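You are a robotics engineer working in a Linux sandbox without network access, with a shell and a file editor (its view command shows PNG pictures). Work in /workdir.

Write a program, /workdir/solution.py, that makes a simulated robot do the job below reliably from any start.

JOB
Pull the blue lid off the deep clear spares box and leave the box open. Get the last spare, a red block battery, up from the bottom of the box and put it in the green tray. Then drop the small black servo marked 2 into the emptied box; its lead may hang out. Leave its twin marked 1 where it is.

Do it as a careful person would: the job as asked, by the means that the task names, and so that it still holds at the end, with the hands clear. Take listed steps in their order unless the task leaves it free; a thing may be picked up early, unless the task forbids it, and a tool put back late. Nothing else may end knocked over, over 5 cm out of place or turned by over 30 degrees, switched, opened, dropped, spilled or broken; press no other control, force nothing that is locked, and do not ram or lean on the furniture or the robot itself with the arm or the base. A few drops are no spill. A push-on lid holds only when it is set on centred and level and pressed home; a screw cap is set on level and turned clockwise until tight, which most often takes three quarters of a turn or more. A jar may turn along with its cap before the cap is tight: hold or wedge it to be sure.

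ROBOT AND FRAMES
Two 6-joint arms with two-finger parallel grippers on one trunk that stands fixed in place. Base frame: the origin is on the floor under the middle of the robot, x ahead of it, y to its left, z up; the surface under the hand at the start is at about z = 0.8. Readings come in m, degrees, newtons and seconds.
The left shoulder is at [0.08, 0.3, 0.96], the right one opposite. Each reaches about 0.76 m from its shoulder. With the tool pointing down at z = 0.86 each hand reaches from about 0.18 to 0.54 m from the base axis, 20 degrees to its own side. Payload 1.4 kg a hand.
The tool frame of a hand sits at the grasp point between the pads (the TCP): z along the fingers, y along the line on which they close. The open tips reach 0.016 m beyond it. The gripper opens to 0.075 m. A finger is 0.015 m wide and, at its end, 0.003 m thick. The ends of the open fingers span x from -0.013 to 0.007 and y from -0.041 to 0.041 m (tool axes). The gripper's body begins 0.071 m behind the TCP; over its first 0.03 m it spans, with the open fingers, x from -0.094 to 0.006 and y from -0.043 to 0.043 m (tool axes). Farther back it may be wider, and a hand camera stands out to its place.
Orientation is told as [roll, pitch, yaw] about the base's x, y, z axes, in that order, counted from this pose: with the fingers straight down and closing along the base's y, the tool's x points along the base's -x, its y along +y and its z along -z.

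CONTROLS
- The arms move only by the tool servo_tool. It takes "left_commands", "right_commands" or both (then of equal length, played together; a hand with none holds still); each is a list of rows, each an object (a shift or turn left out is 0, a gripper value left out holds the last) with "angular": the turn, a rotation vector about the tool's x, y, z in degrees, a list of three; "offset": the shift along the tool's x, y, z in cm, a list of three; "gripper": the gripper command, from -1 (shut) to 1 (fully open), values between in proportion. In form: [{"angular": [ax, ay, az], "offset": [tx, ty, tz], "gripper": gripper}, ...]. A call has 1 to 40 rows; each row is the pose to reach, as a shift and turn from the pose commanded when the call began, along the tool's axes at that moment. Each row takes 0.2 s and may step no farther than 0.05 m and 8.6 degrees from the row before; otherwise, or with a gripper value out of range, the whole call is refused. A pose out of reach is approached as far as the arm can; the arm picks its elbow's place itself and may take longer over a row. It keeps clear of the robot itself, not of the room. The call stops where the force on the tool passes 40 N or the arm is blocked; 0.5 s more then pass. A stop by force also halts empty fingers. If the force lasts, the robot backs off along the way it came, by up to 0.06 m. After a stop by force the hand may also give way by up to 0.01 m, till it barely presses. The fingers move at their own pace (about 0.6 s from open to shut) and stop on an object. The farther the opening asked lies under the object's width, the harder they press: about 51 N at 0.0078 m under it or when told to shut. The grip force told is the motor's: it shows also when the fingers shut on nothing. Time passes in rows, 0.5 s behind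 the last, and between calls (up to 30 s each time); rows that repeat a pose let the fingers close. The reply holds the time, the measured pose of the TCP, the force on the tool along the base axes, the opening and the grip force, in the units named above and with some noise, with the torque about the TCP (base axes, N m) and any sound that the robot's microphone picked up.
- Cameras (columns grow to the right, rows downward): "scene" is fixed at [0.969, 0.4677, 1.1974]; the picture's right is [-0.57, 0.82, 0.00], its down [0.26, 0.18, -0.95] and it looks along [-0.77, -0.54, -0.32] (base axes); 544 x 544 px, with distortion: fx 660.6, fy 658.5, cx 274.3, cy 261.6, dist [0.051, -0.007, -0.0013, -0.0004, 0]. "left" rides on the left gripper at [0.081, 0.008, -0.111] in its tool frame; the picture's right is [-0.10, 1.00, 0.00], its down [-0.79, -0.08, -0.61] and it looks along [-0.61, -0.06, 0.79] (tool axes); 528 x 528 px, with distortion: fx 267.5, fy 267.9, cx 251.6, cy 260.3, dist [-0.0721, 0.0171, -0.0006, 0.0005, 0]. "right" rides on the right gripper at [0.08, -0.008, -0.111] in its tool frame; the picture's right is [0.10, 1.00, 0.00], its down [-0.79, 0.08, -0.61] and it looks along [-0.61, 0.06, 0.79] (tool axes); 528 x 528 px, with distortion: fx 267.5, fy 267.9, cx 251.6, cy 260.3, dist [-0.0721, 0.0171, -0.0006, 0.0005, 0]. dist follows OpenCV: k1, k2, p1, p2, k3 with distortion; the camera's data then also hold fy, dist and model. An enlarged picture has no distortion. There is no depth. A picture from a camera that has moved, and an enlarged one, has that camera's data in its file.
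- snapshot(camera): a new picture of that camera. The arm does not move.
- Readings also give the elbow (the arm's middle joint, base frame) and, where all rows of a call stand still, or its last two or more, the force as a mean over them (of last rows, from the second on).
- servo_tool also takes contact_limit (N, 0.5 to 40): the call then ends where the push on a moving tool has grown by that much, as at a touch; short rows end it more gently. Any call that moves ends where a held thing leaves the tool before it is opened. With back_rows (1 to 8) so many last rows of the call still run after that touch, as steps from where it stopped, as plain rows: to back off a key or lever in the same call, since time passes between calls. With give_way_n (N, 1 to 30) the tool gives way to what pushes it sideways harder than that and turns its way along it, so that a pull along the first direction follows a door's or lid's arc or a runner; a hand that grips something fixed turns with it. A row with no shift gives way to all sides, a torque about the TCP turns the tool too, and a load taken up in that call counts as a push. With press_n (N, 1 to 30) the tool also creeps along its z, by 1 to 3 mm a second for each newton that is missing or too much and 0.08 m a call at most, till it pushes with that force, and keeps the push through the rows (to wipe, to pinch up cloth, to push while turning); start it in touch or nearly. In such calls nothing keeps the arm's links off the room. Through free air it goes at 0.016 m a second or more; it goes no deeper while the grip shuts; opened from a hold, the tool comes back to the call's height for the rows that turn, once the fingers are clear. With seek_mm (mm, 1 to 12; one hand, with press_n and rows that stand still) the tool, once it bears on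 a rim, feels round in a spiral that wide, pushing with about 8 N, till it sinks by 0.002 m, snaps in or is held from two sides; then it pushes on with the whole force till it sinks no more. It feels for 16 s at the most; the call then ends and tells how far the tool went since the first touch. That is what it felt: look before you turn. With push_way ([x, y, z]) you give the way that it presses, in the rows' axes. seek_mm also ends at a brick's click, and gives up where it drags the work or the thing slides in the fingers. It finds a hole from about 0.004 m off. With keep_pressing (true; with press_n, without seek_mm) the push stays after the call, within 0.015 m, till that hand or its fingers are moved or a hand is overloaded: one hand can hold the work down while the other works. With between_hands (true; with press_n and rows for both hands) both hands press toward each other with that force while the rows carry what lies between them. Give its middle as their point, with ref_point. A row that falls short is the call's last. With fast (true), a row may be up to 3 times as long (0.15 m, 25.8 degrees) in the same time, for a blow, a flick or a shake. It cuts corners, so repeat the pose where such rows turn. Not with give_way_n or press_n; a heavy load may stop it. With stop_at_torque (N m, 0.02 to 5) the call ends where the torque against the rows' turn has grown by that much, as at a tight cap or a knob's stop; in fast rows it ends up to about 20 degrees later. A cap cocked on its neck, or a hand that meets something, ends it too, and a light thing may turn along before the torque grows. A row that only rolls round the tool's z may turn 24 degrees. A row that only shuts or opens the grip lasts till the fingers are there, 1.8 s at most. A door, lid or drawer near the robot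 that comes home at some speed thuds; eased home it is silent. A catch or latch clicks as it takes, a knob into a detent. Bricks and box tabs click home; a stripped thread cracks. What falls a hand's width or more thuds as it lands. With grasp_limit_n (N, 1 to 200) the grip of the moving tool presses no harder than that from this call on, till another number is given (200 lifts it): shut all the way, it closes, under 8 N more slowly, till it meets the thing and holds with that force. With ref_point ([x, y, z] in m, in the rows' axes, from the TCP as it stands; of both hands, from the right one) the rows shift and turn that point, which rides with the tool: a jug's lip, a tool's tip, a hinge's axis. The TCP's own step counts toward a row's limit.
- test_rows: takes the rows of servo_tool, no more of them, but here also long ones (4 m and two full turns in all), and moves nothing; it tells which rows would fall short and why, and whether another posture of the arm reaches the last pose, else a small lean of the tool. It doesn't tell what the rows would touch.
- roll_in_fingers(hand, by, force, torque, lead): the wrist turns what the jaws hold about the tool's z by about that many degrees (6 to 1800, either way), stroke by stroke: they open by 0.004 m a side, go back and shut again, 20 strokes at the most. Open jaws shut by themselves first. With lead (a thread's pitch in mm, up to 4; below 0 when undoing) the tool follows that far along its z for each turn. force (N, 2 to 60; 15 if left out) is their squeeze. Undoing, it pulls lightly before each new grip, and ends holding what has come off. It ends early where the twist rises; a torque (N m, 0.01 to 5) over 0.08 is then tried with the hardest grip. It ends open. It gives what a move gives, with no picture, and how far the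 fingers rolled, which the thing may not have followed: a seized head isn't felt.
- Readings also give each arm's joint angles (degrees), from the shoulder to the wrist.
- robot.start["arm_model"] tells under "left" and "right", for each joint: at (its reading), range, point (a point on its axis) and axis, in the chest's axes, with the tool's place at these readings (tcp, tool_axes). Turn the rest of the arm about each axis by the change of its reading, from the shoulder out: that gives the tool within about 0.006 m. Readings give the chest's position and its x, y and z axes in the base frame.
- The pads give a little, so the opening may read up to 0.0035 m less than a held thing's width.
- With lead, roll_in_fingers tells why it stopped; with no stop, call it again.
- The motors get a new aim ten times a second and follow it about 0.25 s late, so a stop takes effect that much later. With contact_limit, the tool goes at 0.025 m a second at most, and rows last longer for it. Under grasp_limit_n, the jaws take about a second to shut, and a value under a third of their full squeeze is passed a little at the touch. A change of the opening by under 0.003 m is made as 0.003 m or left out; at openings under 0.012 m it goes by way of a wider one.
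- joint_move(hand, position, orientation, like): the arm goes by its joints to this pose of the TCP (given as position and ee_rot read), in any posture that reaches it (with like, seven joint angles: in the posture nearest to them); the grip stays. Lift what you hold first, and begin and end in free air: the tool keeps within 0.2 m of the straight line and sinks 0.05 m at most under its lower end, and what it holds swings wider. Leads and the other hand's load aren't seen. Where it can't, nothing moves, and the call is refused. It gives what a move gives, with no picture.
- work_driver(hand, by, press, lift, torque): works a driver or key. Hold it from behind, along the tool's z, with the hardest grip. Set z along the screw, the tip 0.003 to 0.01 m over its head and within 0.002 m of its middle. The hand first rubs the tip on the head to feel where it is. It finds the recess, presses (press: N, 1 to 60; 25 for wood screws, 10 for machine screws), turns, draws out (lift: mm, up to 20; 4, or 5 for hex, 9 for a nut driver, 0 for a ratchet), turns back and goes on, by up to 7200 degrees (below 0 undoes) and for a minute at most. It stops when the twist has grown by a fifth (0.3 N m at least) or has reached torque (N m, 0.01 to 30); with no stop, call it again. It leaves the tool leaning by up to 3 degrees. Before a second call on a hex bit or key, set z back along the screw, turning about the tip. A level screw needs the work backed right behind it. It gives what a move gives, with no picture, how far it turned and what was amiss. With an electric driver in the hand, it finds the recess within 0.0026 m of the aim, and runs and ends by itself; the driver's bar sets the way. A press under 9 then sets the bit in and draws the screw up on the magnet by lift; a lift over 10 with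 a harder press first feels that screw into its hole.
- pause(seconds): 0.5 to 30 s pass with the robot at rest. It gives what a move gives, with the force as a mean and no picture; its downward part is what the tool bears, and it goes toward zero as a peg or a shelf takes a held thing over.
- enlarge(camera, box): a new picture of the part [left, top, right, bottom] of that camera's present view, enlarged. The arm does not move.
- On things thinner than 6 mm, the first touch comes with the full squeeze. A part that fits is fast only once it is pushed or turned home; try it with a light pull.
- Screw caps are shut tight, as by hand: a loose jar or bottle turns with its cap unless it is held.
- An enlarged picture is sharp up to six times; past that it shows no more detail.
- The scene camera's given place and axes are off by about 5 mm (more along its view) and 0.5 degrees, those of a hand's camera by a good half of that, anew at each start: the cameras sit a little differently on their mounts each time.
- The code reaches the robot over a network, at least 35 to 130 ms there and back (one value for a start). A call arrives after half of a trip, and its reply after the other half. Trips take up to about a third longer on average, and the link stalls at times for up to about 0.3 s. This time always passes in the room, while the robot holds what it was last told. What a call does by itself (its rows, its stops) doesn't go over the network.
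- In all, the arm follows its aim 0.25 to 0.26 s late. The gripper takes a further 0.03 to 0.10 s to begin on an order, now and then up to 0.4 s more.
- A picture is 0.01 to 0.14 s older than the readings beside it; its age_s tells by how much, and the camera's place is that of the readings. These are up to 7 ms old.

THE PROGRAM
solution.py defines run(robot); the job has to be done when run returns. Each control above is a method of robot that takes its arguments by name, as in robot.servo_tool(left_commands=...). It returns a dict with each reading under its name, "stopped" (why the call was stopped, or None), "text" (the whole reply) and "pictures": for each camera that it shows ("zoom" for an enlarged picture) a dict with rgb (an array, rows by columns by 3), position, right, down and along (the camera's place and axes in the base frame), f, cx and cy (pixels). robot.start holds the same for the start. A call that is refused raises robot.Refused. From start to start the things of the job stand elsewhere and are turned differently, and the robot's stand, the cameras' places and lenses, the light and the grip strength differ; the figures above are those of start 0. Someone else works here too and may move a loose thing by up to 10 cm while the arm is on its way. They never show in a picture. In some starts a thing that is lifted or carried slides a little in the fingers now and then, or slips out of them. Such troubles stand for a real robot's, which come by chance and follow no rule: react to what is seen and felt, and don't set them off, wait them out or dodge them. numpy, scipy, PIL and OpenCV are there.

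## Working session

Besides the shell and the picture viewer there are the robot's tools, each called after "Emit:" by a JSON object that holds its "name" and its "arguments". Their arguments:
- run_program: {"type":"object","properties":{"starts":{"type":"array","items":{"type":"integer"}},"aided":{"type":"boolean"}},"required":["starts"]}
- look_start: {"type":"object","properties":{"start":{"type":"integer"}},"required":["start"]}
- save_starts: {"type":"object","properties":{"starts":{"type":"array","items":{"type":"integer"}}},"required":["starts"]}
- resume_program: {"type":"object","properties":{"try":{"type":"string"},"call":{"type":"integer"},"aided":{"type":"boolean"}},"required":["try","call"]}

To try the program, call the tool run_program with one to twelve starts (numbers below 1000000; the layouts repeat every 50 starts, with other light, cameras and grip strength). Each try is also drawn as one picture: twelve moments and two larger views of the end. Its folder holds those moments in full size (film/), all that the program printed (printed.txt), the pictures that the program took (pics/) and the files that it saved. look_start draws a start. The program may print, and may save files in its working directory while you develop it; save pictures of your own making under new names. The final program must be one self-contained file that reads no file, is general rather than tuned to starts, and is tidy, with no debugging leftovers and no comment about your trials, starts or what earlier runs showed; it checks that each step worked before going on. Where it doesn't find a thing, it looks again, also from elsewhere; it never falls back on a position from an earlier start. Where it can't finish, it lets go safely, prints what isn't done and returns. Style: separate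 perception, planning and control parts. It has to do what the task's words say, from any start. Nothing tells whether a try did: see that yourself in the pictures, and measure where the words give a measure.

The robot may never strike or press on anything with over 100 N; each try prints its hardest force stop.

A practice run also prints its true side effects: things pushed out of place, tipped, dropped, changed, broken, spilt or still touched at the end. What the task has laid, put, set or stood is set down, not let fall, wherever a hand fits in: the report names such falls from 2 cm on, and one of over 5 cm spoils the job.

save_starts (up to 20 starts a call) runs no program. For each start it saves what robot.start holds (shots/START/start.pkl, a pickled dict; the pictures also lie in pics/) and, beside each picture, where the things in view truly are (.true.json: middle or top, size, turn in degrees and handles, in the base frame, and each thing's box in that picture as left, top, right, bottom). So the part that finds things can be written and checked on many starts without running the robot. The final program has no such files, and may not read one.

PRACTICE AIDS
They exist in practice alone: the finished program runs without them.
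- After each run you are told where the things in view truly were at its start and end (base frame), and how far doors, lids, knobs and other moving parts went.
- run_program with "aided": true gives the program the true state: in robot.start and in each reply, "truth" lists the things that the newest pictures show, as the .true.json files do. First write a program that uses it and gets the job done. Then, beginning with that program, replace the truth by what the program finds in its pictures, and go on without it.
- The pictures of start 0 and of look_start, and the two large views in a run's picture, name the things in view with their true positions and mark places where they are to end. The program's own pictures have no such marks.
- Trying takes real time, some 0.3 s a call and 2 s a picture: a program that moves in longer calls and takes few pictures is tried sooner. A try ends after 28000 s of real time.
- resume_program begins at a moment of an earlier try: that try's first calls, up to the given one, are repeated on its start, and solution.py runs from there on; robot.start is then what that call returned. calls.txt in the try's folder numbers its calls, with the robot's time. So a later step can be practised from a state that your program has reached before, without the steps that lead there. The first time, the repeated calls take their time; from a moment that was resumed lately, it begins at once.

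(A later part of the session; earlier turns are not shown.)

```bash
cd /workdir && cat src/3_planning.py
```

```text
# ======================================================================================
# Planning
# ======================================================================================

PINCH_OPENING = 0.03
HOLD_TILT, HOLD_HEIGHT = -36, 0.0185  # the holding hand leans in under the end of the lid
HOLD_READY, HOLD_HOME = 0.1, 0.061  # its distance from the box's middle, before and in the hold
RELAY_COST = 20  # of a grasp after which the thing has to be set down and taken anew


class Setback(Exception):
    """A step has not gone as planned; it may be tried again after a new look."""


@dataclass
class Grasp:
    """How a hand takes a thing."""

    hand: str
    pose: tuple  # in the thing's own frame
    opening: float  # on the way in and out
    widths: tuple  # the least and the most that the shut fingers should read


@dataclass
class Load:
    """A thing in a hand."""

    name: str
    body: Body  # as it was before it was taken
    grasp: Grasp

    def skin(self):
        """Its edges in tool axes."""
        return (self.body.shape.skin() - self.grasp.pose[0]) @ self.grasp.pose[1]

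    def held_at(self, pose):
        axes = pose[1] @ self.grasp.pose[1].T
        return Body(self.body.shape, [*pose[0] - axes @ self.grasp.pose[0],
                                      *Rotation.from_matrix(axes).as_euler("ZYX", degrees=True)])


def pick(poses, index):
    return poses[0][index], poses[1][index]


def cheapest(costs, what):
    if not np.isfinite(costs).any():
        raise Setback(f"found no way to {what}")
    return int(np.argmin(costs))


def shortfall(room, least, ample):
    """A cost that rises from 0 at ample room to 1 at the least, and is infinite below that."""
    return np.where(room < least, np.inf, np.clip((ample - room) / (ample - least), 0, None) ** 2)


def clearance(points, obstacles):
    """The least distance of each set of points from any of the obstacles."""
    return np.min([obstacle.distance(points).min(axis=-1) for obstacle in obstacles + [ROBOT_BAR]], axis=0)


def room_within(vessel, points):
    """How far each set of points keeps inside the walls of a vessel or above its rim."""
    own, shape = vessel.to_own(points), vessel.shape
    return np.maximum(-shape.beside(own) - shape.wall, own[..., 2] - shape.height).min(axis=-1)


def headroom(points):
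    return points[..., 2].min(axis=-1) - TABLE


def lifted_over(poses, points, level):
    """The poses, each raised as far as it takes to keep some tool points above a level."""
    sunk = np.maximum(level - carried(poses, points)[..., 2].min(axis=-1), 0)
    return shifted(poses, sunk[..., None] * UP)


def descent(poses, points):
    """What some tool points pass through on their way straight down to the poses."""
    return np.concatenate([carried(poses, points) + z * UP for z in (0, 0.012, 0.025, 0.04)], axis=-2)


class Planner:
    """Chooses poses and ways from what the world holds."""

    def __init__(self, world):
        self.world, self.kinematics, self.pinched = world, world.kinematics, []

    def strain(self, hand, poses):
        """The cost of coming near the joint limits, in truth or by the readings."""
        arm, belief = self.kinematics[hand], self.world.belief
        joints, (low, high) = arm.solve(poses), arm.limits.T.copy()
        low[2] = arm.straight_elbow + 6
        room = np.min([np.minimum(at - low, high - at) for at in (joints, joints - belief[hand])], axis=0)
        doubt = np.minimum(1.5 * belief.spread(hand), 8) * [1, 1, 0, 1, 1, 1]
        return shortfall(room - doubt, 3, 30).sum(axis=-1)

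    def strain_from_above(self, hand, poses, height, weight=1.0):
        return self.strain(hand, poses) + weight * self.strain(hand, shifted(poses, height * UP))

    def reach_cost(self, hand, spots, tilt=25):
        """The strain of working at some spots, with the fingers leaning away from the shoulder."""
        axes = attitude(bearing(spots - self.kinematics[hand].base), tilt)
        return self.strain(hand, (spots + 0.02 * UP, axes))

    def parking(self, hand):
        side = self.kinematics[hand].side
        return np.array([0.33, 0.42 * side, TABLE + 0.17]), attitude(20 * side, 10)

    def route(self, hand, start, goal, shell):
        """Joint angles from one posture to another, raised at the shoulder to clear everything."""
        arm, obstacles = self.kinematics[hand], self.world.bodies()
        steps = int(np.ceil(max(np.abs(goal - start).max() / 3, 8)))
        share = np.linspace(0, 1, steps + 1)
        direct = start + share[:, None] * (goal - start)
        arch = np.sin(np.pi * share)[:, None] ** 0.5 * [0, 1, 0, 0, 0, 0]
        for lift in range(0, 42, 2):
            points = carried(arm.forward(direct - lift * arch), shell)
            room = np.minimum(clearance(points, obstacles), headroom(points) - Clutter.HEIGHT)
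            wanted = np.minimum(room[0] + 0.1 * share, room[-1] + 0.1 * (1 - share)) - 0.002
            if np.all(room >= np.minimum(wanted, 0.025)):
                return (direct - lift * arch)[1:]
        raise Setback(f"found no free way for the {hand} arm")

    def viewpoint(self, hand, target, distance, swing=0, slant=25):
        """A pose that shows a target clear of the fingers.

        If it can, the camera looks at that slant from straight down, and swung by so much
        from the arm's own direction.
        """
        toward = bearing(target - self.kinematics[hand].base)
        turned, tilt, reach = combinations(np.arange(-60, 61, 10), np.arange(-15, 51, 5), (1, 1.2, 1.5, 1.9))
        axes = attitude(toward + turned, tilt)
        sight = turn("y", -13) @ UP * (distance * reach)[:, None]
        poses = target - rotate(axes, sight + self.world.seats[hand][0]), axes
        points = carried(poses, hand_points(hand, FULL_OPENING))
        room = np.minimum(clearance(points, self.world.bodies()), headroom(points) - 0.02)
        costs = (self.strain(hand, poses) + shortfall(room, 0.03, 0.05) + 3 * (reach - 1)
                 + ((turned - swing) / 40) ** 2 + ((tilt + 13 - slant) / 25) ** 2)
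        return pick(poses, cheapest(costs, f"look with the {hand} hand"))

    @staticmethod
    def hold(lid, end, distance, height=HOLD_HEIGHT):
        """The pose of the hand that takes the box by one end, low down where it is narrow."""
        position = lid.to_base([end * distance, 0, 0]) * [1, 1, 0] + (TABLE + height) * UP
        return position, attitude(bearing(end * lid.axes[:, 0]), HOLD_TILT)

    @staticmethod
    def release(hold):
        """The way out of the hold: swinging upright about their tips, the fingers ease the box out."""
        outward = -hold[1][:, 2] * [1, 1, 0]
        swing, back, up = [np.interp(np.arange(1, 23), (0, 12, 22), values)
                           for values in ((0, 24, 24), (0, 0.008, 0.05), (0, 0, 0.004))]
        tips = carried(hold, FINGERTIP[None]) + back[:, None] * outward / norm(outward) + up[:, None] * UP
        axes = hold[1] @ turn("y", -swing)
        return tips - axes @ FINGERTIP, axes

    @staticmethod
    def pinch(hand, spot, heading, tilt):
        """The grasp whose fingers stand on the lid, astride its rim at a spot."""
        axes = attitude(heading, tilt)
        depth = -(finger_points(0) @ axes.T)[:, 2].min()
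        return Grasp(hand, (np.array([*spot, LID_RECESS + depth]), axes), PINCH_OPENING, (0.007, 0.016))

    def pinch_cost(self, grasp, obstacles):
        pose = self.world.body("lid").pose_to_base(grasp.pose)
        points = carried(pose, hand_points(grasp.hand, grasp.opening))
        room = min(clearance(points, obstacles), headroom(points))
        return self.strain_from_above(grasp.hand, pose, 0.03) + shortfall(room, 0.002, 0.02)

    def hold_cost(self, hand, end, obstacles):
        lid = self.world.body("lid")
        if end * lid.axes[1, 0] * self.kinematics[hand].side < -0.3:
            return np.inf  # the arms would cross
        hold, ready = self.hold(lid, end, HOLD_HOME), self.hold(lid, end, HOLD_READY)
        room = clearance(carried(ready, hand_points(hand, FULL_OPENING)), obstacles)
        return self.strain(hand, hold) + self.strain(hand, ready) + shortfall(room, 0.003, 0.02)

    def lid_pull(self):
        """Which hand holds which end of the shut box, and how the other one pinches the lid."""
        obstacles, options, costs = self.world.bodies("lid", "box", "battery"), [], []
        for holder, end, side, tilt in product(HANDS, (-1, 1), (-1, 1), (44, 48, 52, 56)):
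            pinch = self.pinch(OTHER[holder], (end * 0.005, side * LID_RIM[1]), 90 - 90 * end, tilt)
            options.append((holder, end, pinch))
            costs.append(self.hold_cost(holder, end, obstacles) + self.pinch_cost(pinch, obstacles)
                         + ((tilt - 48) / 12) ** 2)
        return options[cheapest(costs, "hold the box and pinch its lid")]

    def loose_lid_pinch(self):
        """The pinch that lifts a loose lid; by preference at a part of the rim not tried before."""
        obstacles, grasps, costs = self.world.bodies("lid"), [], []
        sides = [((x, y), 0) for x in (-0.035, 0, 0.035) for y in (-LID_RIM[1], LID_RIM[1])]
        ends = [((x, 0), 90) for x in (-LID_RIM[0], LID_RIM[0])]
        for hand, (spot, along), way, tilt in product(HANDS, sides + ends, (0, 180), range(-12, 61, 12)):
            repeats = sum(norm(spot - tried) < 0.04 for tried in self.pinched)
            grasps.append(self.pinch(hand, spot, along + way, tilt))
            costs.append(self.pinch_cost(grasps[-1], obstacles) + ((tilt - 40) / 40) ** 2
                         + 8 * abs(spot[0]) + 0.8 * repeats)
        note(f"loose pinch costs {np.sort(costs)[:4]} {grasps[np.argmin(costs)].hand} {grasps[np.argmin(costs)].pose[0]}")  # DEV
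        grasp = grasps[cheapest(costs, "pinch the loose lid")]
        self.pinched.append(grasp.pose[0][:2])
        return grasp

    def table_rest(self, load, other_hand, spot_cost):
        """The pose that sets a load on bare table, on this side of the other hand."""
        body, hand, pose = load.body, load.grasp.hand, load.grasp.pose
        clutter, obstacles = Clutter(self.world), self.world.bodies(load.name)
        x, y, swing = combinations(np.arange(0.25, 0.62, 0.02), np.arange(-0.54, 0.55, 0.02),
                                   np.arange(-180, 180, 30))
        keep = ((clutter.beside(np.c_[x, y]) > max(body.shape.half[1], 0.03))
                & (self.kinematics[hand].side * (y - other_hand[1]) > 0.25))
        if not keep.any():
            raise Setback(f"found no bare table for the {load.name}")
        spots, axes = np.c_[x, y, 0 * x + TABLE][keep], turn("z", body.yaw + swing[keep])
        poses = spots + axes @ pose[0], axes @ pose[1]
        edge = carried((spots, axes), body.shape.skin())
        hand_room = clearance(carried(poses, hand_points(hand, load.grasp.opening)), obstacles + [clutter])
        costs = (self.strain(hand, poses) + shortfall(clutter.beside(edge).min(axis=1), 0.004, 0.03)
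                 + 2 * shortfall(clearance(edge, obstacles), 0.015, 0.07) + shortfall(hand_room, 0.005, 0.03)
                 + spot_cost(spots) + (swing[keep] / 120) ** 2)
        note(f"table rest {spots[np.argmin(costs)]}")  # DEV
        return pick(poses, cheapest(costs, f"set the {load.name} down"))

    def lid_rest(self, load, other_hand):
        """Where the lid will not hinder the work with the servo."""
        servo = self.world.whereabouts("servo")
        on_the_way = (servo + self.world.body("box").position) / 2

        def spot_cost(spots):
            hindrance = sum(shortfall(norm(spots - spot), 0.1, 0.25) for spot in (servo, on_the_way))
            return 1.5 * norm(spots - load.body.position) + 3 * hindrance

        return self.table_rest(load, other_hand, spot_cost)

    def relay_rest(self, load, other_hand):
        """Where the other hand can take a load over."""
        return self.table_rest(load, other_hand, partial(self.reach_cost, OTHER[load.grasp.hand]))

    def tray_rests(self, grasp):
        """Poses that stand a grasped thing in the middle of the tray, and their costs."""
        hand, pose, axes = grasp.hand, grasp.pose, turn("z", np.arange(0, 360, 10))
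        poses = self.world.body("tray").to_base([0, 0, TRAY.floor]) + axes @ pose[0], axes @ pose[1]
        points = carried(poses, hand_points(hand, grasp.opening))
        room = np.minimum(clearance(points, self.world.bodies("battery")) + 0.002,
                          headroom(carried(poses, camera_points(hand))) - Clutter.HEIGHT)
        return poses, self.strain_from_above(hand, poses, 0.04) + shortfall(room, 0, 0.012)

    def tray_rest(self, load):
        poses, costs = self.tray_rests(load.grasp)
        return pick(poses, cheapest(costs, "reach into the tray"))

    def battery_grasps(self, hand, quarter, margin):
        """The best grasps from one side of the battery, with their costs.

        Close to a wall, the fingers may stand off centre and lean away from it.
        """
        battery, box = self.world.body("battery"), self.world.body("box")
        half, heading = battery.shape.half, turn("z", battery.yaw + 90 * quarter)
        width = 2 * half[1 - quarter % 2]
        opening, tips = width + margin, finger_points(width + margin)
        along, aside, depth, tilt, lean = combinations((-0.4, 0, 0.4), (-1, 0, 1), (0.012, 0.018),
                                                       np.arange(0, 56, 5), (-14, 0, 14))
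        axes = heading @ turn("x", lean) @ attitude(0, tilt)
        pads = battery.to_base(np.c_[along * half[0], 0 * along, battery.shape.height - depth])
        pads += np.outer(aside * (margin / 2 - 0.003), heading[:, 1])
        poses = lifted_over((pads - axes @ PAD, axes), tips, battery.position[2] + 0.003)
        costs = (self.strain_from_above(hand, poses, 0.07) + 4 * along ** 2 + 0.8 * aside ** 2
                 + (lean / 12) ** 2 + (tilt / 70) ** 2 + (width / 0.04) ** 4
                 + 100 * (0.02 - margin) + 40 * (0.018 - depth))
        poses, costs = pick(poses, np.isfinite(costs)), costs[np.isfinite(costs)]
        room = clearance(descent(poses, hand_points(hand, opening)), self.world.bodies("battery"))
        if box.beside(battery.middle) < 0:
            room = np.minimum(room, room_within(box, descent(poses, tips)))
        costs += 4 * shortfall(room, -0.007, 0.008)
        for best in np.argsort(costs)[:6]:
            pose = battery.pose_to_own(pick(poses, best))
            yield Grasp(hand, pose, opening, (width - 0.007, width + 0.005)), costs[best]

    def battery_grasp(self):
        """The grasp that gets the battery from where it is and, if it can, also suits the tray."""
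        grasps, costs = [], []
        for hand, quarter, margin in product(HANDS, range(4), (0.02, 0.01)):
            for grasp, cost in self.battery_grasps(hand, quarter, margin):
                grasps.append(grasp)
                costs.append(cost + min(self.tray_rests(grasp)[1].min(), RELAY_COST))
        if costs: note(f"battery costs {np.sort(costs)[:3]} {grasps[np.argmin(costs)].pose[0]} z {grasps[np.argmin(costs)].pose[1][:, 2]}")  # DEV
        return grasps[cheapest(costs, "take the battery")]

    def attitudes_across(self, hand, servo, narrow):
        """Tool axes whose fingers close across the servo's case, and what their slants cost."""
        swing, tilt, roll = combinations(np.arange(-40, 41, 4), np.arange(0, 63, 2), np.arange(-90, 91, 4))
        axes = attitude(bearing(servo.position - self.kinematics[hand].base) + swing, tilt, roll)
        closing = axes[:, :, 1]
        skew = wrap(bearing(closing) - servo.yaw - 90, 180 if servo.shape is SERVO else 90)
        slope = np.degrees(np.arcsin(closing[:, 2]))
        keep = (np.abs(skew) < 20) & (np.abs(slope) < 20)
        if narrow:
            keep &= closing @ servo.axes[:, 1] > 0
        return axes[keep], ((skew / 15) ** 2 + (slope / 15) ** 2 + (tilt / 60) ** 2)[keep]

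    def servo_grasp(self):
        """The grasp across the servo's case; it is narrow where the fingers can keep beside the shaft."""
        servo, obstacles, clutter = self.world.body("servo"), self.world.bodies("servo"), Clutter(self.world)
        level, grasps, costs = servo.position[2] + max(0.001, servo.shape.height - 0.014), [], []
        for hand, narrow in product(HANDS, (True, False) if servo.shape is SERVO else (False,)):
            opening, spot = (0.038, servo.to_base([-0.004, 0, 0])) if narrow else (0.048, servo.position)
            (axes, cost), tips = self.attitudes_across(hand, servo, narrow), finger_points(opening)
            if not len(axes):
                continue
            poses = lifted_over((spot - axes @ FINGERTIP, axes), tips, level)
            rest = carried(poses, hand_points(hand, opening)[len(tips):])
            room = np.minimum(clearance(rest, obstacles + [clutter]), headroom(rest))
            cost += (self.strain_from_above(hand, poses, 0.03, 0.5) + shortfall(room, -0.003, 0.015)
                     + shortfall(clearance(carried(poses, tips), obstacles), -0.004, 0.008))
            to_box = self.reach_cost(hand, self.world.body("box").position, 50)
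            pose = servo.pose_to_own(pick(poses, np.argmin(cost)))
            grasps.append(Grasp(hand, pose, opening, (0.008, 0.035)))
            costs.append(cost.min() + 100 * opening + RELAY_COST * np.isinf(to_box))
            note(f"servo grasp {hand} {opening} cost {costs[-1]:.2f} q {self.kinematics[hand].solve(pick(poses, np.argmin(cost))).round(0)}")  # DEV
        return grasps[cheapest(costs, "take the servo")]

    def box_drop(self, load):
        """The pose that holds a load just over the floor of the box."""
        box, hand, opening, skin = self.world.body("box"), load.grasp.hand, load.grasp.opening, load.skin()
        along, across, fall, heading, tilt = combinations(
            np.arange(-0.03, 0.031, 0.015), (-0.008, 0, 0.008), (0.006, 0.016),
            np.arange(-90, 91, 15), np.arange(0, 56, 5))
        shell, tips = np.vstack([hand_points(hand, opening), skin]), np.vstack([finger_points(opening), skin])
        spots, axes = box.to_base(np.c_[along, across, 0 * along]), attitude(heading, tilt)
        poses = lifted_over((spots - axes @ skin.mean(axis=0), axes), shell, TABLE + BOX.floor + fall)
        walls = Body(replace(BOX, floor=-1.0), box.place)
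        room = np.minimum(clearance(descent(poses, shell), self.world.bodies("box") + [walls]),
                          room_within(box, descent(poses, tips)))
        costs = (self.strain_from_above(hand, poses, 0.05) + 3 * shortfall(room, -0.002, 0.012)
                 + (along / 0.05) ** 2 + 30 * fall)
        best = np.argmin(costs); note(f"box drop cost {costs[best]:.2f} along {along[best]:.3f} {across[best]:.3f} fall {fall[best]} heading {heading[best]} tilt {tilt[best]} room {room[best]:.4f}")  # DEV
        return pick(poses, cheapest(costs, "reach into the box"))
```

```bash
cd /workdir && cat src/4_control.py
```

```text
# ======================================================================================
# Control
# ======================================================================================

DEAD_BAND = np.array([0.22, 0.8, 0.45, 0.35, 0.35, 0.38])  # how far each joint trails its aim
EMPTY = 0.004  # fingers that shut farther than this hold nothing
CLEAR_HEIGHT = 0.11  # over the table, from which a hand may set out in any direction


class Link:
    """The robot, with the readings of its latest reply and the pose that each hand was told last."""

    def __init__(self, robot):
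        self.robot, self.readings, self.sounds = robot, robot.start, []
        self.aims = {hand: self.read_pose(hand) for hand in HANDS}

    def read(self, hand, name):
        return self.readings[f"{hand}_{name}"]

    def read_pose(self, hand):
        axes = Rotation.from_euler("xyz", self.read(hand, "ee_rot"), degrees=True).as_matrix()
        return np.array(self.read(hand, "position")), axes @ FINGERS_DOWN

    def play(self, hand, rows, opening):
        """Sends poses in one call; it is a setback if the call ends early."""
        position, axes = self.aims[hand]
        grip = {} if opening is None else {"gripper": float(np.clip(2 * opening / FULL_OPENING - 1, -1, 1))}
        commands = [{"offset": (100 * (row[0] - position) @ axes).tolist(),
                     "angular": rotation_vector(axes.T @ row[1]).tolist(), **grip} for row in rows]
        self.readings = self.robot.servo_tool(**{hand + "_commands": commands})
        self.aims[hand] = rows[-1]
        lines = self.readings["text"].splitlines()
        self.sounds += [line for line in lines if "heard" in line]
        trouble = self.readings["stopped"] or next((line for line in lines if "out of reach" in line), None)
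        if trouble:
            note(f"{self.readings['time']} TROUBLE {trouble}")  # DEV
            self.anchor()
            raise Setback(trouble)

    def anchor(self):
        """Tells both hands to stay where they are, so that their aims are known again."""
        for hand in HANDS:
            self.aims[hand] = self.read_pose(hand)
            with suppress(self.robot.Refused):
                self.readings = self.robot.joint_move(
                    hand=hand, position=self.read(hand, "position"), orientation=self.read(hand, "ee_rot"),
                    like=self.read(hand, "joint angles"))

    def has_heard(self, sound):
        return any(sound in line for line in self.sounds)

    def snapshot(self, camera):
        return self.robot.snapshot(camera=camera)["pictures"][camera]

    def enlarge(self, camera, box):
        return self.robot.enlarge(camera=camera, box=[int(side) for side in box])["pictures"]["zoom"]


class Arm:
    """Moves one hand to true poses, making up for reading errors and joint friction."""

    def __init__(self, link, world, hand):
        self.link, self.world, self.hand = link, world, hand
        self.kinematics = world.kinematics[hand]
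        self.bands = np.array([DEAD_BAND, DEAD_BAND])  # for rising and for falling angles

    @property
    def aim(self):
        return self.link.aims[self.hand]

    def read(self, name):
        return self.link.read(self.hand, name)

    def read_joints(self):
        joints = np.array(self.read("joint angles"))[JOINTS]
        return self.kinematics.fit(joints, self.link.read_pose(self.hand))

    def joints(self):
        return self.read_joints() + self.world.offsets(self.hand)

    def pose(self):
        return self.kinematics.forward(self.joints())

    def reach(self, poses):
        """True joint angles for poses, with the elbow bent enough in truth and by its reading."""
        return self.kinematics.reach(poses, max(16 + self.world.offsets(self.hand)[2], 10))

    def command(self, poses, opening=None):
        """Plays poses as the robot reads them, in as many rows and calls as that takes."""
        rows, last = [], self.aim
        for pose in zip(*poses):
            size = max(norm(pose[0] - last[0]) / 0.04, norm(rotation_vector(last[1].T @ pose[1])) / 7)
            rows += zip(*straight_path(last, pose, int(size) + 1))
            last = pose
        while rows:
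            turns = rotation_vector(self.aim[1].T @ np.array([pose[1] for pose in rows[:40]]))
            count = max(1, int(np.cumprod(norm(turns) < 90).sum()))
            self.link.play(self.hand, rows[:count], opening)
            note(self.status(), 2)  # DEV
            rows = rows[count:]

    def status(self):  # DEV
        p, R = self.pose()  # DEV
        heard = [l for l in self.link.readings['text'].split('\n') if 'heard' in l]  # DEV
        return f"{self.link.readings['time']:.1f} {self.hand[0]} {p.round(4)} F={self.read('force')} op={self.read('opening')} gf={self.read('gripper_force')} q={self.read_joints().round(0)} {self.link.readings['stopped'] or ''} {heard or ''}"  # DEV
        # DEV
    def follow(self, path, opening=None):
        """Goes through true joint angles, each aim leading by its joint's dead band."""
        reached, way, aims = self.joints(), np.zeros(6), []
        for joints in path:
            moves = np.abs(joints - reached) > 0.04
            way, reached = np.where(moves, np.sign(joints - reached), way), np.where(moves, joints, reached)
            aims.append(joints - self.world.offsets(self.hand) + way * np.where(way > 0, *self.bands))
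        aims = np.array(aims + aims[-1:])
        self.command(self.kinematics.forward(aims), opening)
        stretched = aims[-1, 2] < self.kinematics.straight_elbow + 30
        if not stretched and norm(self.pose()[0] - self.kinematics.forward(path[-1])[0]) < 0.005:
            lag = np.clip((aims[-1] - self.read_joints()) * way, 0, 2 * DEAD_BAND)
            self.bands += 0.3 * (lag - self.bands) * [way > 0, way < 0]

    def line(self, pose, step=0.02):
        start = self.pose()
        size = max(norm(pose[0] - start[0]), norm(rotation_vector(start[1].T @ pose[1])) / 250)
        self.follow(self.reach(straight_path(start, pose, int(size / step) + 1)))

    def settle(self, pose):
        """Goes to a pose in free air, and corrects the remaining miss."""
        for _ in range(3):
            self.line(pose)
            if norm(self.pose()[0] - pose[0]) < 0.0012:
                break

    def descend(self, pose):
        """Comes down to a pose, and aims a little lower while friction leaves the hand above it."""
        self.line(pose, 0.003)
        if norm(self.pose()[0] - pose[0]) > 0.015:
            raise Setback(f"something is in the way of the {self.hand} hand")
        for _ in range(2):
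            above = self.pose()[0][2] - pose[0][2]
            if above > 0.001:
                self.nudge(-min(above, 0.005) * UP)

    def nudge(self, shift, rows=2):
        """Shifts the aim, wherever the hand has got to; what holds the hand back is pushed on."""
        self.command(straight_path(self.aim, shifted(self.aim, shift), rows))

    def grip(self, opening):
        """Moves the fingers and gives their opening; the arm may spring off its aim meanwhile."""
        for _ in range(2):
            with suppress(Setback):
                self.command(straight_path(self.aim, self.aim, 6), opening)
                break
        return self.read("opening")

    def relax(self):
        """Stops pushing: aims at where the hand has got to."""
        self.follow([self.joints()])


class Hands:
    """Both arms and what they carry."""

    def __init__(self, link, world, planner):
        self.world, self.planner = world, planner
        self.arms = {hand: Arm(link, world, hand) for hand in HANDS}
        self.loads, self.parked = {}, set()

    def __getitem__(self, hand):
        return self.arms[hand]

    def holder_of(self, name):
        return next((hand for hand, load in self.loads.items() if load.name == name), None)

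    def travel(self, hand, pose, opening=FULL_OPENING):
        """Goes to a pose clear of everything; an empty hand sets its opening on the way."""
        arm, load = self[hand], self.loads.get(hand)
        if load:
            shell, opening = np.vstack([hand_points(hand, arm.read("opening")), load.skin()]), None
        else:
            shell = hand_points(hand, max(opening, arm.read("opening")))
        self.parked.discard(hand)
        arm.follow(self.planner.route(hand, arm.joints(), arm.reach(pose), shell), opening)
        self.check_load(hand)

    def park(self, hand):
        if hand not in self.parked:
            self.travel(hand, self.planner.parking(hand))
            self.parked.add(hand)

    def make_way_for(self, hand):
        self.park(OTHER[hand])

    def rise_to(self, hand, height):
        """Takes a hand straight up until it is so high over the table."""
        pose = self[hand].pose()
        if pose[0][2] < TABLE + height:
            self[hand].line(shifted(pose, (TABLE + height - pose[0][2]) * UP), 0.008)
        self.check_load(hand)

    def shut_on(self, name, grasp):
        width = self[grasp.hand].grip(0)
        if not grasp.widths[0] < width < grasp.widths[1]:
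            self[grasp.hand].grip(grasp.opening)
            self.world.touched(name)
            raise Setback(f"the fingers have missed the {name}")

    def take_up(self, name, grasp, pose=None):
        """Counts a thing as part of the hand that has shut on it, at a pose in the thing's frame."""
        body = self.world.body(name)
        pose = pose or body.pose_to_own(self[grasp.hand].pose())
        self.loads[grasp.hand] = Load(name, body, replace(grasp, pose=pose))
        self.world.lose(name, body.middle)

    def check_load(self, hand):
        if hand in self.loads and self[hand].read("opening") < EMPTY:
            load = self.loads.pop(hand)
            self.world.lose(load.name, load.held_at(self[hand].pose()).middle)
            raise Setback(f"the {load.name} has slipped out of the {hand} hand")

    def lower(self, hand, pose, press):
        """Brings the load straight down to a pose, and aims so far beyond it."""
        arm = self[hand]
        arm.line(shifted(pose, 0.012 * UP), 0.006)
        self.check_load(hand)
        arm.line(shifted(pose, -press * UP), 0.003)
        self.check_load(hand)

    def let_go(self, hand):
        """Opens the fingers and withdraws upward; gives the load as it should have been left."""
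        load = self.loads.pop(hand)
        body = load.held_at(self[hand].pose())
        self.world.lose(load.name, body.middle)
        self[hand].relax()
        self[hand].grip(load.grasp.opening)
        self.rise_to(hand, CLEAR_HEIGHT)
        return body

    def set_on_table(self, hand, plan):
        rest = plan(self.loads[hand], self[OTHER[hand]].pose()[0])
        self.travel(hand, shifted(rest, 0.03 * UP))
        self.lower(hand, rest, 0.005)
        return self.let_go(hand)

    def recover(self):
        """Brings both hands up into free air after a setback, with their loads held fast."""
        for hand in HANDS:
            if hand in self.loads:
                self[hand].grip(0)
            with suppress(Setback):
                self.rise_to(hand, CLEAR_HEIGHT)
```

```bash
cd /workdir && cat src/5_job.py
```

```text
# ======================================================================================
# Looking around
# ======================================================================================

OUTLOOKS = [(1.0, 0, 25), (1.15, -30, 35), (1.4, 30, 15)]  # distance factor, swing and slant
SEARCH_SPOTS = [("left", 0.65, 0.08), ("left", 0.42, 0.15), ("right", 0.42, -0.15),
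                ("left", 0.45, 0.38), ("right", 0.45, -0.38), ("right", 0.62, -0.15)]


class Eyes:
    """Takes the hand cameras to where they show a thing, and keeps the world up to date."""

    def __init__(self, link, world, planner, hands):
        self.link, self.world, self.planner, self.hands = link, world, planner, hands

    def view(self, hand, picture):
        return self.world.hand_view(picture, hand, self.hands[hand].read_joints())

    def look(self, hand):
        self.world.wide_views.append(self.view(hand, self.link.snapshot(hand)))
        return self.world.wide_views[-1]

    def sight(self, hand, name):
        """Looks for a thing from where the hand is; a small one is looked at enlarged."""
        view = self.look(hand)
        if name not in World.CLUES:
            return self.world.sight(view, name)
        for box in self.world.close_ups(view, name):
            close_up = self.view(hand, self.link.enlarge(hand, box))
            outcome = self.world.sight(close_up, name)
            if name == "servo":
                self.world.sight(close_up, "twin")
            if outcome != MISSED:
                return outcome
        return MISSED

    def confirm(self, hand, name):
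        """The thing as seen from where the hand is; it must still be in its place."""
        if self.sight(hand, name) != STEADY:
            raise Setback(f"the {name} is no longer where it was")
        return self.world.body(name)

    def aim(self, hand, target, distance, swing=0, slant=25):
        self.hands.make_way_for(hand)
        self.hands.travel(hand, self.planner.viewpoint(hand, target, distance, swing, slant))

    def revisit(self, hand, name, distance):
        """Looks where a thing should be, from other sides too, until a look bears its place out."""
        for farther, swing, slant in OUTLOOKS:
            spot = self.world.whereabouts(name)
            if spot is None:
                break
            self.aim(hand, spot, distance * farther, swing, slant)
            if self.sight(hand, name) == STEADY:
                return True
        return False

    def find(self, hand, name, distance=0.25):
        """A thing as borne out by a hand's camera; if need be, both hands search the table."""
        if self.revisit(hand, name, distance):
            return self.world.body(name)
        for searcher, x, y in SEARCH_SPOTS:
            self.aim(searcher, np.array([x, y, TABLE]), 0.33, slant=30)
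            if self.sight(searcher, name) != MISSED and self.revisit(hand, name, distance):
                return self.world.body(name)
        raise Setback(f"the {name} is not to be seen")

    def take_in_start(self):
        pictures = self.link.readings["pictures"]
        self.world.wide_views += [self.view(hand, pictures[hand]) for hand in HANDS]
        for view in self.world.wide_views + [self.world.scene_view(pictures["scene"])]:
            self.world.glimpse(view, "lid")
            self.world.glimpse(view, "tray")


# ======================================================================================
# The job
# ======================================================================================

TRIES = 8


class Job:
    def __init__(self, robot):
        self.link = Link(robot)
        self.world = World(robot.start, {hand: Kinematics(robot.start, hand) for hand in HANDS})
        self.planner = Planner(self.world)
        self.hands = Hands(self.link, self.world, self.planner)
        self.eyes = Eyes(self.link, self.world, self.planner, self.hands)
        self.hidden_from_above, self.box_home = set(), None
        self.troubles = (Setback, robot.Refused, np.linalg.LinAlgError, cv2.error)

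    def persist(self, step):
        """Repeats a step until it has seen its own success; tells whether it has."""
        for _ in range(TRIES):
            try:
                step()
                return True
            except self.troubles as trouble:
                print(f"Setback: {trouble}.")
                note(f"SETBACK {trouble}")  # DEV
            with suppress(*self.troubles):
                self.hands.recover()
        return False

    def find_things(self):
        self.eyes.take_in_start()
        return self.persist(self.survey)

    def survey(self):
        """Finds the things of the job, and with them how far the arms' readings are off."""
        self.world.start_over()
        for hand in HANDS:
            self.hands.rise_to(hand, 0.16)
        self.eyes.aim("left", np.array([0.45, 0.35, TABLE]), 0.33)
        self.world.glimpse(self.eyes.look("left"), "tray")
        self.eyes.find("left", "tray")
        self.eyes.find("left", "servo")
        self.eyes.aim("left", self.eyes.find("left", "lid", 0.3).middle, 0.25, -30, 50)
        self.eyes.sight("left", "lid")

    def approach(self, name, grasp, offset, back=0.0):
        """Hovers over a thing, looks at it once more, and gives the pose that grasps it.

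        A thing that does not show from there is looked for afresh; if it was only hidden
        behind the fingers, the earlier looks have to do.
        """
        before = self.world.body(name)
        hover = before.pose_to_base(grasp.pose)
        self.hands.travel(grasp.hand, shifted(hover, offset - back * hover[1][:, 2]), grasp.opening)
        if self.eyes.sight(grasp.hand, name) == MISSED and name not in self.hidden_from_above:
            self.hidden_from_above.add(name)
            raise Setback(f"the {name} does not show under the hand")
        after = self.world.body(name)
        if after.shape != before.shape or norm(after.middle - before.middle) > 0.015 \
                or norm(rotation_vector(before.axes.T @ after.axes)) > 10:
            raise Setback(f"the {name} is no longer where it was")
        return after.pose_to_base(grasp.pose)

    def deliver(self, hand, vessel, plan, up, press):
        """Carries the load over a vessel, looks that it is still there, lowers the load and lets go."""
        self.hands.make_way_for(hand)
        self.hands.travel(hand, shifted(self.plan_or_relay(hand, vessel, plan), up * UP))
        if self.eyes.sight(hand, vessel) != STEADY:
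            self.eyes.find(hand, vessel)
            self.hands.travel(hand, shifted(self.plan_or_relay(hand, vessel, plan), up * UP))
        self.hands.lower(hand, self.plan_or_relay(hand, vessel, plan), press)
        self.eyes.look(hand)  # DEV
        self.hands.let_go(hand)

    def plan_or_relay(self, hand, vessel, plan):
        """The pose in a vessel; if that is out of reach, the load is left on the table for a better grasp."""
        try:
            return plan(self.hands.loads[hand])
        except Setback:
            self.hands.set_on_table(hand, self.planner.relay_rest)
            self.eyes.find(OTHER[hand], vessel)
            raise

    # The lid

    def open_box(self):
        """A lid that has fallen is laid flat on the table, if it can be; it must not stay over the box."""
        return (self.persist(self.pull_lid)
                and (self.persist(self.put_lid_aside) or not self.lid_is_in_the_way())
                and self.persist(partial(self.eyes.find, "right", "box")))

    def lid_is_in_the_way(self):
        if "lid" not in self.world.known:
            return bool(self.hands.holder_of("lid"))
        return self.world.body("box").beside(self.world.body("lid").to_base(LID.face())).min() < -0.012

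    def put_lid_aside(self):
        if not self.hands.holder_of("lid"):
            if self.lid_is_aside():
                return
            self.lift_loose_lid()
        self.hands.make_way_for(self.hands.holder_of("lid"))
        self.lay_lid(self.hands.holder_of("lid"))
        if not self.lid_is_aside():
            raise Setback("the lid does not lie flat on the table")

    def lid_is_aside(self):
        """Looks whether the lid lies flat on the table, on none of the other things."""
        hand = "left" if self.world.whereabouts("lid")[1] > 0 else "right"
        face = self.eyes.find(hand, "lid").to_base(LID.face())
        self.world.sight(self.world.wide_views[-1], "tray")
        return (face[:, 2].max() < TABLE + LID.height + 0.01
                and all(body.beside(face).min() > 0 for body in self.world.bodies("lid")))

    def pull_lid(self):
        """One hand holds the box while the other pulls the lid off and lays it down."""
        if "lid" in self.world.handled:
            return
        lid = self.eyes.find("right", "lid")
        holder, end, pinch = self.planner.lid_pull()
        note(f"pull plan {holder, end, pinch.hand}")  # DEV
        self.hands.make_way_for(holder)
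        self.hands.travel(holder, self.planner.hold(lid, end, HOLD_READY + 0.01, 0.13))
        lid = self.eyes.confirm(holder, "lid")
        self.box_home = lid.position if self.box_home is None else self.box_home
        self.hands[holder].settle(self.planner.hold(lid, end, HOLD_READY, 0.03))
        try:
            self.hold_box(holder, end)
            self.slide_box_home(holder)
            self.pinch_lid(pinch, 0.007)
            self.pop_lid(holder, pinch)
            self.lay_lid(pinch.hand)
        finally:
            with suppress(Setback):
                self.hands.rise_to(pinch.hand, CLEAR_HEIGHT)
            self.leave_box(holder)

    def hold_box(self, hand, end):
        """Slides the open fingers along the sides of the box, which they only just span, and shuts them."""
        arm = self.hands[hand]
        for distances in ((0.088, 0.08), (0.074, 0.068, 0.063, HOLD_HOME - 0.004)):
            lid = self.eyes.confirm(hand, "lid")
            for distance in distances:
                arm.line(self.planner.hold(lid, end, distance), 0.003)
            self.world.touched("lid")
        along, across, _ = self.eyes.confirm(hand, "lid").to_own(arm.pose()[0])
        note(f"hold {end * along:.4f} {across:.4f}")  # DEV
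        if end * along > HOLD_HOME + 0.0018 or abs(across) > 0.0011:
            raise Setback("the fingers have not got round the box")
        self.hands.shut_on("lid", Grasp(hand, arm.pose(), FULL_OPENING, (0.06, FULL_OPENING)))
        arm.relax()
        self.world.touched("lid")

    def slide_box_home(self, hand):
        """Takes back what earlier tries have shifted the box by, and notes where it stands."""
        arm, shift = self.hands[hand], self.box_home - self.eyes.confirm(hand, "lid").position
        note(f"box drift {shift}")  # DEV
        if 0.018 < norm(shift) < 0.055:
            arm.line(shifted(arm.pose(), shift * [1, 1, 0]), 0.003)
            arm.relax()
            self.world.expect("lid", LID_SHUT, self.world.body("lid").place + [*shift, 0, 0, 0])
            self.eyes.confirm(hand, "lid")
        self.world.expect("box", BOX_STANDING, self.world.body("lid").place)

    def pinch_lid(self, pinch, press):
        arm, normal = self.hands[pinch.hand], self.world.body("lid").axes[:, 2]
        pose = self.approach("lid", pinch, 0.02 * normal, 0.035)
        arm.settle(shifted(pose, 0.013 * normal))
        arm.line(shifted(pose, -press * normal), 0.003)
        self.hands.shut_on("lid", pinch)

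    def pop_lid(self, holder, pinch):
        """Holds the box down and pulls the lid off; failing that, sets everything back and lets go."""
        arm, start = self.hands[pinch.hand], self.hands[pinch.hand].pose()
        try:
            self.hands[holder].nudge(-0.01 * UP, 3)
            self.tug(arm, self.hands[holder])
        except Setback:
            if self.link.has_heard("pop"):
                self.world.handled.add("lid")
            self.world.touched("lid")
            arm.line(start, 0.004)
            arm.grip(pinch.opening)
            raise
        self.hands.take_up("lid", pinch, pinch.pose)
        arm.nudge(0.02 * UP, 5)
        self.hands.check_load(pinch.hand)

    def tug(self, puller, holder):
        """Pulls upward, harder step by step, until the lid gives."""
        free = puller.pose()[0][2] + 0.025
        for _ in range(22):
            puller.nudge(0.004 * UP)
            if self.link.has_heard("pop"):
                return
            if puller.read("opening") < EMPTY or holder.read("opening") < 0.06:
                break
            if puller.pose()[0][2] > free:
                return
        raise Setback("the lid has not come off")

    def lift_loose_lid(self):
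        pinch = self.planner.loose_lid_pinch()
        self.hands.make_way_for(pinch.hand)
        self.pinch_lid(pinch, 0.002)
        self.hands.take_up("lid", pinch, pinch.pose)
        self.hands.rise_to(pinch.hand, self.hands[pinch.hand].pose()[0][2] - TABLE + 0.05)

    def lay_lid(self, hand):
        self.world.expect("lid", LID_LYING, self.hands.set_on_table(hand, self.planner.lid_rest).place)

    def leave_box(self, hand):
        """Draws the open fingers off the box, and feels whether it has stuck between them."""
        arm = self.hands[hand]
        arm.relax()
        hold = arm.pose()
        for last_try in (False, False, True):
            arm.grip(FULL_OPENING)
            arm.follow(arm.reach(self.planner.release(hold)))
            if arm.grip(0.064) < 0.068 or last_try:
                break
            arm.line(hold, 0.004)
        self.hands.rise_to(hand, CLEAR_HEIGHT)
        self.world.touched("box" if "box" in self.world.known else "lid")

    # The battery

    def move_battery(self):
        """A battery that has only fallen into the tray is taken up again and set down, if it can be."""
        self.world.hints.setdefault("battery", self.world.body("box").middle)
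        return self.persist(self.set_battery_in_tray) or self.battery_is_in_tray()

    def set_battery_in_tray(self):
        if not self.hands.holder_of("battery"):
            self.take_battery()
        hand = self.hands.holder_of("battery")
        self.deliver(hand, "tray", self.planner.tray_rest, 0.05, 0.005)
        self.eyes.find(hand, "battery")
        self.eyes.find(hand, "tray")
        if not self.battery_is_in_tray():
            raise Setback("the battery has not stayed in the tray")

    def battery_is_in_tray(self):
        return ("battery" in self.world.known
                and self.world.body("tray").beside(self.world.body("battery").middle) < -TRAY.wall)

    def take_battery(self):
        self.eyes.find("right", "battery", 0.22)
        self.eyes.find(self.planner.battery_grasp().hand, "battery", 0.22)
        self.world.sight(self.world.wide_views[-1], "box")
        grasp = self.planner.battery_grasp()
        note(f"battery grasp {grasp.hand} {grasp.opening}")  # DEV
        self.hands.make_way_for(grasp.hand)
        pose = self.approach("battery", grasp, 0.055 * UP)
        self.hands[grasp.hand].settle(shifted(pose, 0.04 * UP))
        self.hands[grasp.hand].descend(pose)
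        self.hands.shut_on("battery", grasp)
        self.hands.take_up("battery", grasp)
        self.hands.rise_to(grasp.hand, CLEAR_HEIGHT)

    # The servo

    def move_servo(self):
        return self.persist(self.drop_servo_in_box)

    def drop_servo_in_box(self):
        if not self.hands.holder_of("servo"):
            if "servo" in self.world.handled and self.servo_is_in_box():
                return
            self.take_servo()
        self.deliver(self.hands.holder_of("servo"), "box", self.planner.box_drop, 0.09, 0)
        if not self.servo_is_in_box():
            raise Setback("the servo has not stayed in the box")

    def servo_is_in_box(self):
        """Looks straight down into the box for the servo's case, and failing that, for the servo anywhere."""
        self.eyes.aim("right", self.world.body("box").middle, 0.22, slant=0)
        view = self.eyes.look("right")
        if self.world.sight(view, "box") == MISSED:
            self.eyes.find("right", "box")
        spots = [spot for _, spot in case_patches(view.aim(self.world.belief))]
        note(f"cases {np.array(spots)}")  # DEV
        box = self.world.body("box")
        if any(box.beside(spot) < 0 for spot in spots):
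            return True
        return box.beside(self.eyes.find("left", "servo").middle) < 0

    def take_servo(self):
        self.eyes.find("left", "box")
        self.eyes.find("left", "servo", 0.22)
        grasp = self.planner.servo_grasp()
        self.hands.make_way_for(grasp.hand)
        pose = self.approach("servo", grasp, 0.045 * UP, 0.015)
        self.hands[grasp.hand].settle(shifted(pose, 0.016 * UP))
        self.hands[grasp.hand].descend(shifted(pose, -0.001 * UP))
        self.hands.shut_on("servo", grasp)
        self.hands.take_up("servo", grasp)
        self.hands.rise_to(grasp.hand, CLEAR_HEIGHT)
        self.eyes.look(grasp.hand)  # DEV

    # The end

    def withdraw(self):
        """Puts back whatever is still held, and takes both hands clear."""
        for hand, load in list(self.hands.loads.items()):
            pose = load.body.pose_to_base(load.grasp.pose)
            self.hands.make_way_for(hand)
            self.hands.travel(hand, shifted(pose, 0.06 * UP))
            self.hands.lower(hand, pose, 0)
            self.hands.let_go(hand)
        for hand in HANDS:
            self.hands.park(hand)


def run(robot):
    robot = Recorder(robot)  # DEV
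    job = Job(robot)
    steps = [(job.find_things, "finding the things"),
             (job.open_box, "opening the box"),
             (job.move_battery, "putting the battery in the tray"),
             (job.move_servo, "putting servo 2 in the box")]
    while steps and steps[0][0]():
        steps.pop(0)
    job.persist(job.withdraw)
    print("Not done: " + ", ".join(what for _, what in steps) + "." if steps else "The job is done.")
```

```bash
cd /workdir && grep -E "adopt|SHIFT|poor|weak|SETBACK" runs/045_start2004/log.txt | head -40; cat dev/sum.sh; ls runs/045_start2004
```

```text
weak tray misfit=0.42 surprise=24.9 share=0.25 [ 0.4208  0.1142  0.8    14.2183  0.0091 -0.0009]
poor lid misfit=1.49 surprise=5.0 share=0.19 h=0.017
weak lid misfit=0.44 surprise=12.4 share=0.44 [  0.5033  -0.2292   0.851  179.5978  -0.0087   0.0063]
weak lid misfit=0.11 surprise=6.2 share=0.25 [  0.4314  -0.2137   0.851  266.6529   0.0044   0.0021]
weak lid misfit=0.36 surprise=4.5 share=0.25 [ 0.4332 -0.205   0.851  90.5641 -0.0051 -0.0021]
weak tray misfit=0.30 surprise=13.5 share=0.25 [ 0.4357  0.1049  0.8    11.1859  0.0061 -0.005 ]
weak tray misfit=0.30 surprise=1.7 share=0.50 [  0.5086   0.034    0.8    108.542    0.0046  -0.0008]
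adopt tray left False misfit=0.22 surprise=3.8 share=0.81 h=0.0215 [  0.4996   0.0586   0.8    101.7133   0.0038   0.0069]
adopt tray left True misfit=0.37 surprise=13.8 share=1.00 h=0.0215 [  0.4993   0.0536   0.8    104.2075  -0.0069  -0.0019]
adopt servo left False misfit=0.06 surprise=0.1 share=1.00 h=0.012 [  0.6985   0.0093   0.8    -39.3865  -0.0015   0.0012]
adopt twin left False misfit=0.09 surprise=0.1 share=1.00 h=0.012 [  0.7524   0.0113   0.8    -39.3763  -0.0016   0.0017]
adopt servo left True misfit=0.11 surprise=2.7 share=1.00 h=0.012 [  0.699    0.0053   0.8    -39.8543   0.003    0.0043]
adopt twin left True misfit=0.13 surprise=1.2 share=1.00 h=0.012 [  0.7528   0.0112   0.8001 -39.7159   0.001    0.0054]
adopt lid left False misfit=0.15 surprise=1.6 share=1.00 h=0.017 [ 0.451  -0.1912  0.851  90.2182 -0.0064 -0.0211]
adopt lid left True misfit=0.26 surprise=1.5 share=1.00 h=0.017 [ 0.4503 -0.1919  0.851  90.3237  0.0074 -0.0329]
adopt lid left True misfit=0.17 surprise=2.4 share=1.00 h=0.017 [ 0.449  -0.1924  0.851  90.2526  0.0099 -0.0383]
adopt lid right True misfit=0.17 surprise=5.8 share=1.00 h=0.017 [ 0.442  -0.1983  0.851  89.3099  0.0041 -0.041 ]
SHIFT lid [ 0.442 -0.198  0.851 89.31   0.004 -0.041] -> [ 0.426 -0.211  0.851 87.402  0.     0.004]
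adopt lid right True misfit=0.13 surprise=36.0 share=1.00 h=0.017 [ 0.4259 -0.2114  0.851  87.4018  0.0005  0.0036]
adopt lid right True misfit=0.23 surprise=4.8 share=0.62 h=0.017 [ 0.4246 -0.2129  0.851  87.2888  0.0263  0.0166]
adopt lid right True misfit=0.14 surprise=0.2 share=0.62 h=0.017 [ 0.4236 -0.2116  0.851  87.645   0.0263  0.017 ]
adopt lid right True misfit=0.10 surprise=0.5 share=0.75 h=0.017 [ 0.4236 -0.2084  0.851  87.5945  0.0233  0.0162]
adopt lid right True misfit=0.11 surprise=0.4 share=0.75 h=0.017 [ 0.4235 -0.2091  0.851  87.5357  0.0221  0.0156]
adopt lid left True misfit=0.23 surprise=2.6 share=0.94 h=0.017 [ 0.4241 -0.2093  0.851  87.4307  0.0313  0.0134]
adopt lid left True misfit=0.20 surprise=3.1 share=1.00 h=0.017 [  0.4525   0.269    0.8    117.141   -0.016    0.0122]
adopt tray left True misfit=0.40 surprise=19.2 share=0.88 h=0.0215 [  0.4913   0.0304   0.7998 103.2635  -0.0112   0.0856]
adopt box right True misfit=0.18 surprise=2.9 share=1.00 h=0.061 [ 0.4207 -0.1999  0.8    87.6554  0.0043 -0.0154]
adopt battery right False misfit=0.38 surprise=4.6 share=1.00 h=0.046 [ 0.4181 -0.2287  0.8017 88.284   0.0027 -0.0561]
adopt battery right True misfit=0.26 surprise=7.2 share=1.00 h=0.046 [ 0.4189 -0.2303  0.8013 88.5515  0.0064 -0.0796]
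adopt battery right True misfit=0.28 surprise=1.7 share=1.00 h=0.046 [ 0.418  -0.2301  0.8011 88.0973  0.0204 -0.1054]
adopt box right True misfit=0.22 surprise=0.8 share=1.00 h=0.061 [ 0.4188 -0.2007  0.8    88.0732 -0.0017  0.0252]
adopt battery right True misfit=0.18 surprise=2.2 share=1.00 h=0.046 [ 0.4197 -0.2302  0.8007 87.6279  0.0171 -0.0908]
adopt tray right True misfit=0.29 surprise=11.4 share=0.88 h=0.0215 [  0.49     0.0277   0.7998 102.7803  -0.0382   0.1081]
adopt battery right False misfit=0.07 surprise=2.1 share=1.00 h=0.046 [ 0.4918  0.0311  0.8023 41.4146 -0.0061  0.0136]
adopt battery right True misfit=0.18 surprise=0.3 share=1.00 h=0.046 [ 0.4921  0.031   0.802  41.5675 -0.0159  0.0145]
adopt tray right True misfit=0.19 surprise=4.8 share=0.81 h=0.0215 [  0.4899   0.0271   0.7998 102.7854  -0.0404   0.1216]
adopt box left True misfit=0.32 surprise=3.1 share=0.94 h=0.061 [ 0.4193 -0.2042  0.8    87.8864  0.0262 -0.0259]
adopt servo left True misfit=0.19 surprise=3.2 share=1.00 h=0.012 [  0.6917  -0.0276   0.8    -41.2998  -0.0304   0.0081]
adopt twin left True misfit=0.17 surprise=1.1 share=1.00 h=0.012 [  0.7455  -0.0276   0.8    -41.2173  -0.0217   0.0109]
adopt servo left True misfit=0.10 surprise=0.3 share=1.00 h=0.012 [  0.691   -0.0263   0.8    -41.3101  -0.0328   0.0076]
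#!/bin/bash
# dev/sum.sh NNN : troubles and weak spots in the logs of a batch
cd /workdir; grep -H "SETBACK\|SHIFT" runs/$1_*/log.txt | sed 's#runs/##; s#/log.txt##' | cut -c1-170
grep -H "^adopt" runs/$1_*/log.txt | awk '{split($5,m,"="); split($6,a,"="); if (a[2]>20 || m[2]>0.65) print}' | sed 's#runs/##; s#/log.txt##' | cut -c1-110
for f in runs/$1_*/log.txt; do echo -n "$(echo $f | sed 's#.*start##; s#/log.txt##'):$(grep -c '^picture' $f) "; done; echo
calls.txt
film
film.png
log.txt
pics
printed.txt
replies.pkl
solution.py
```

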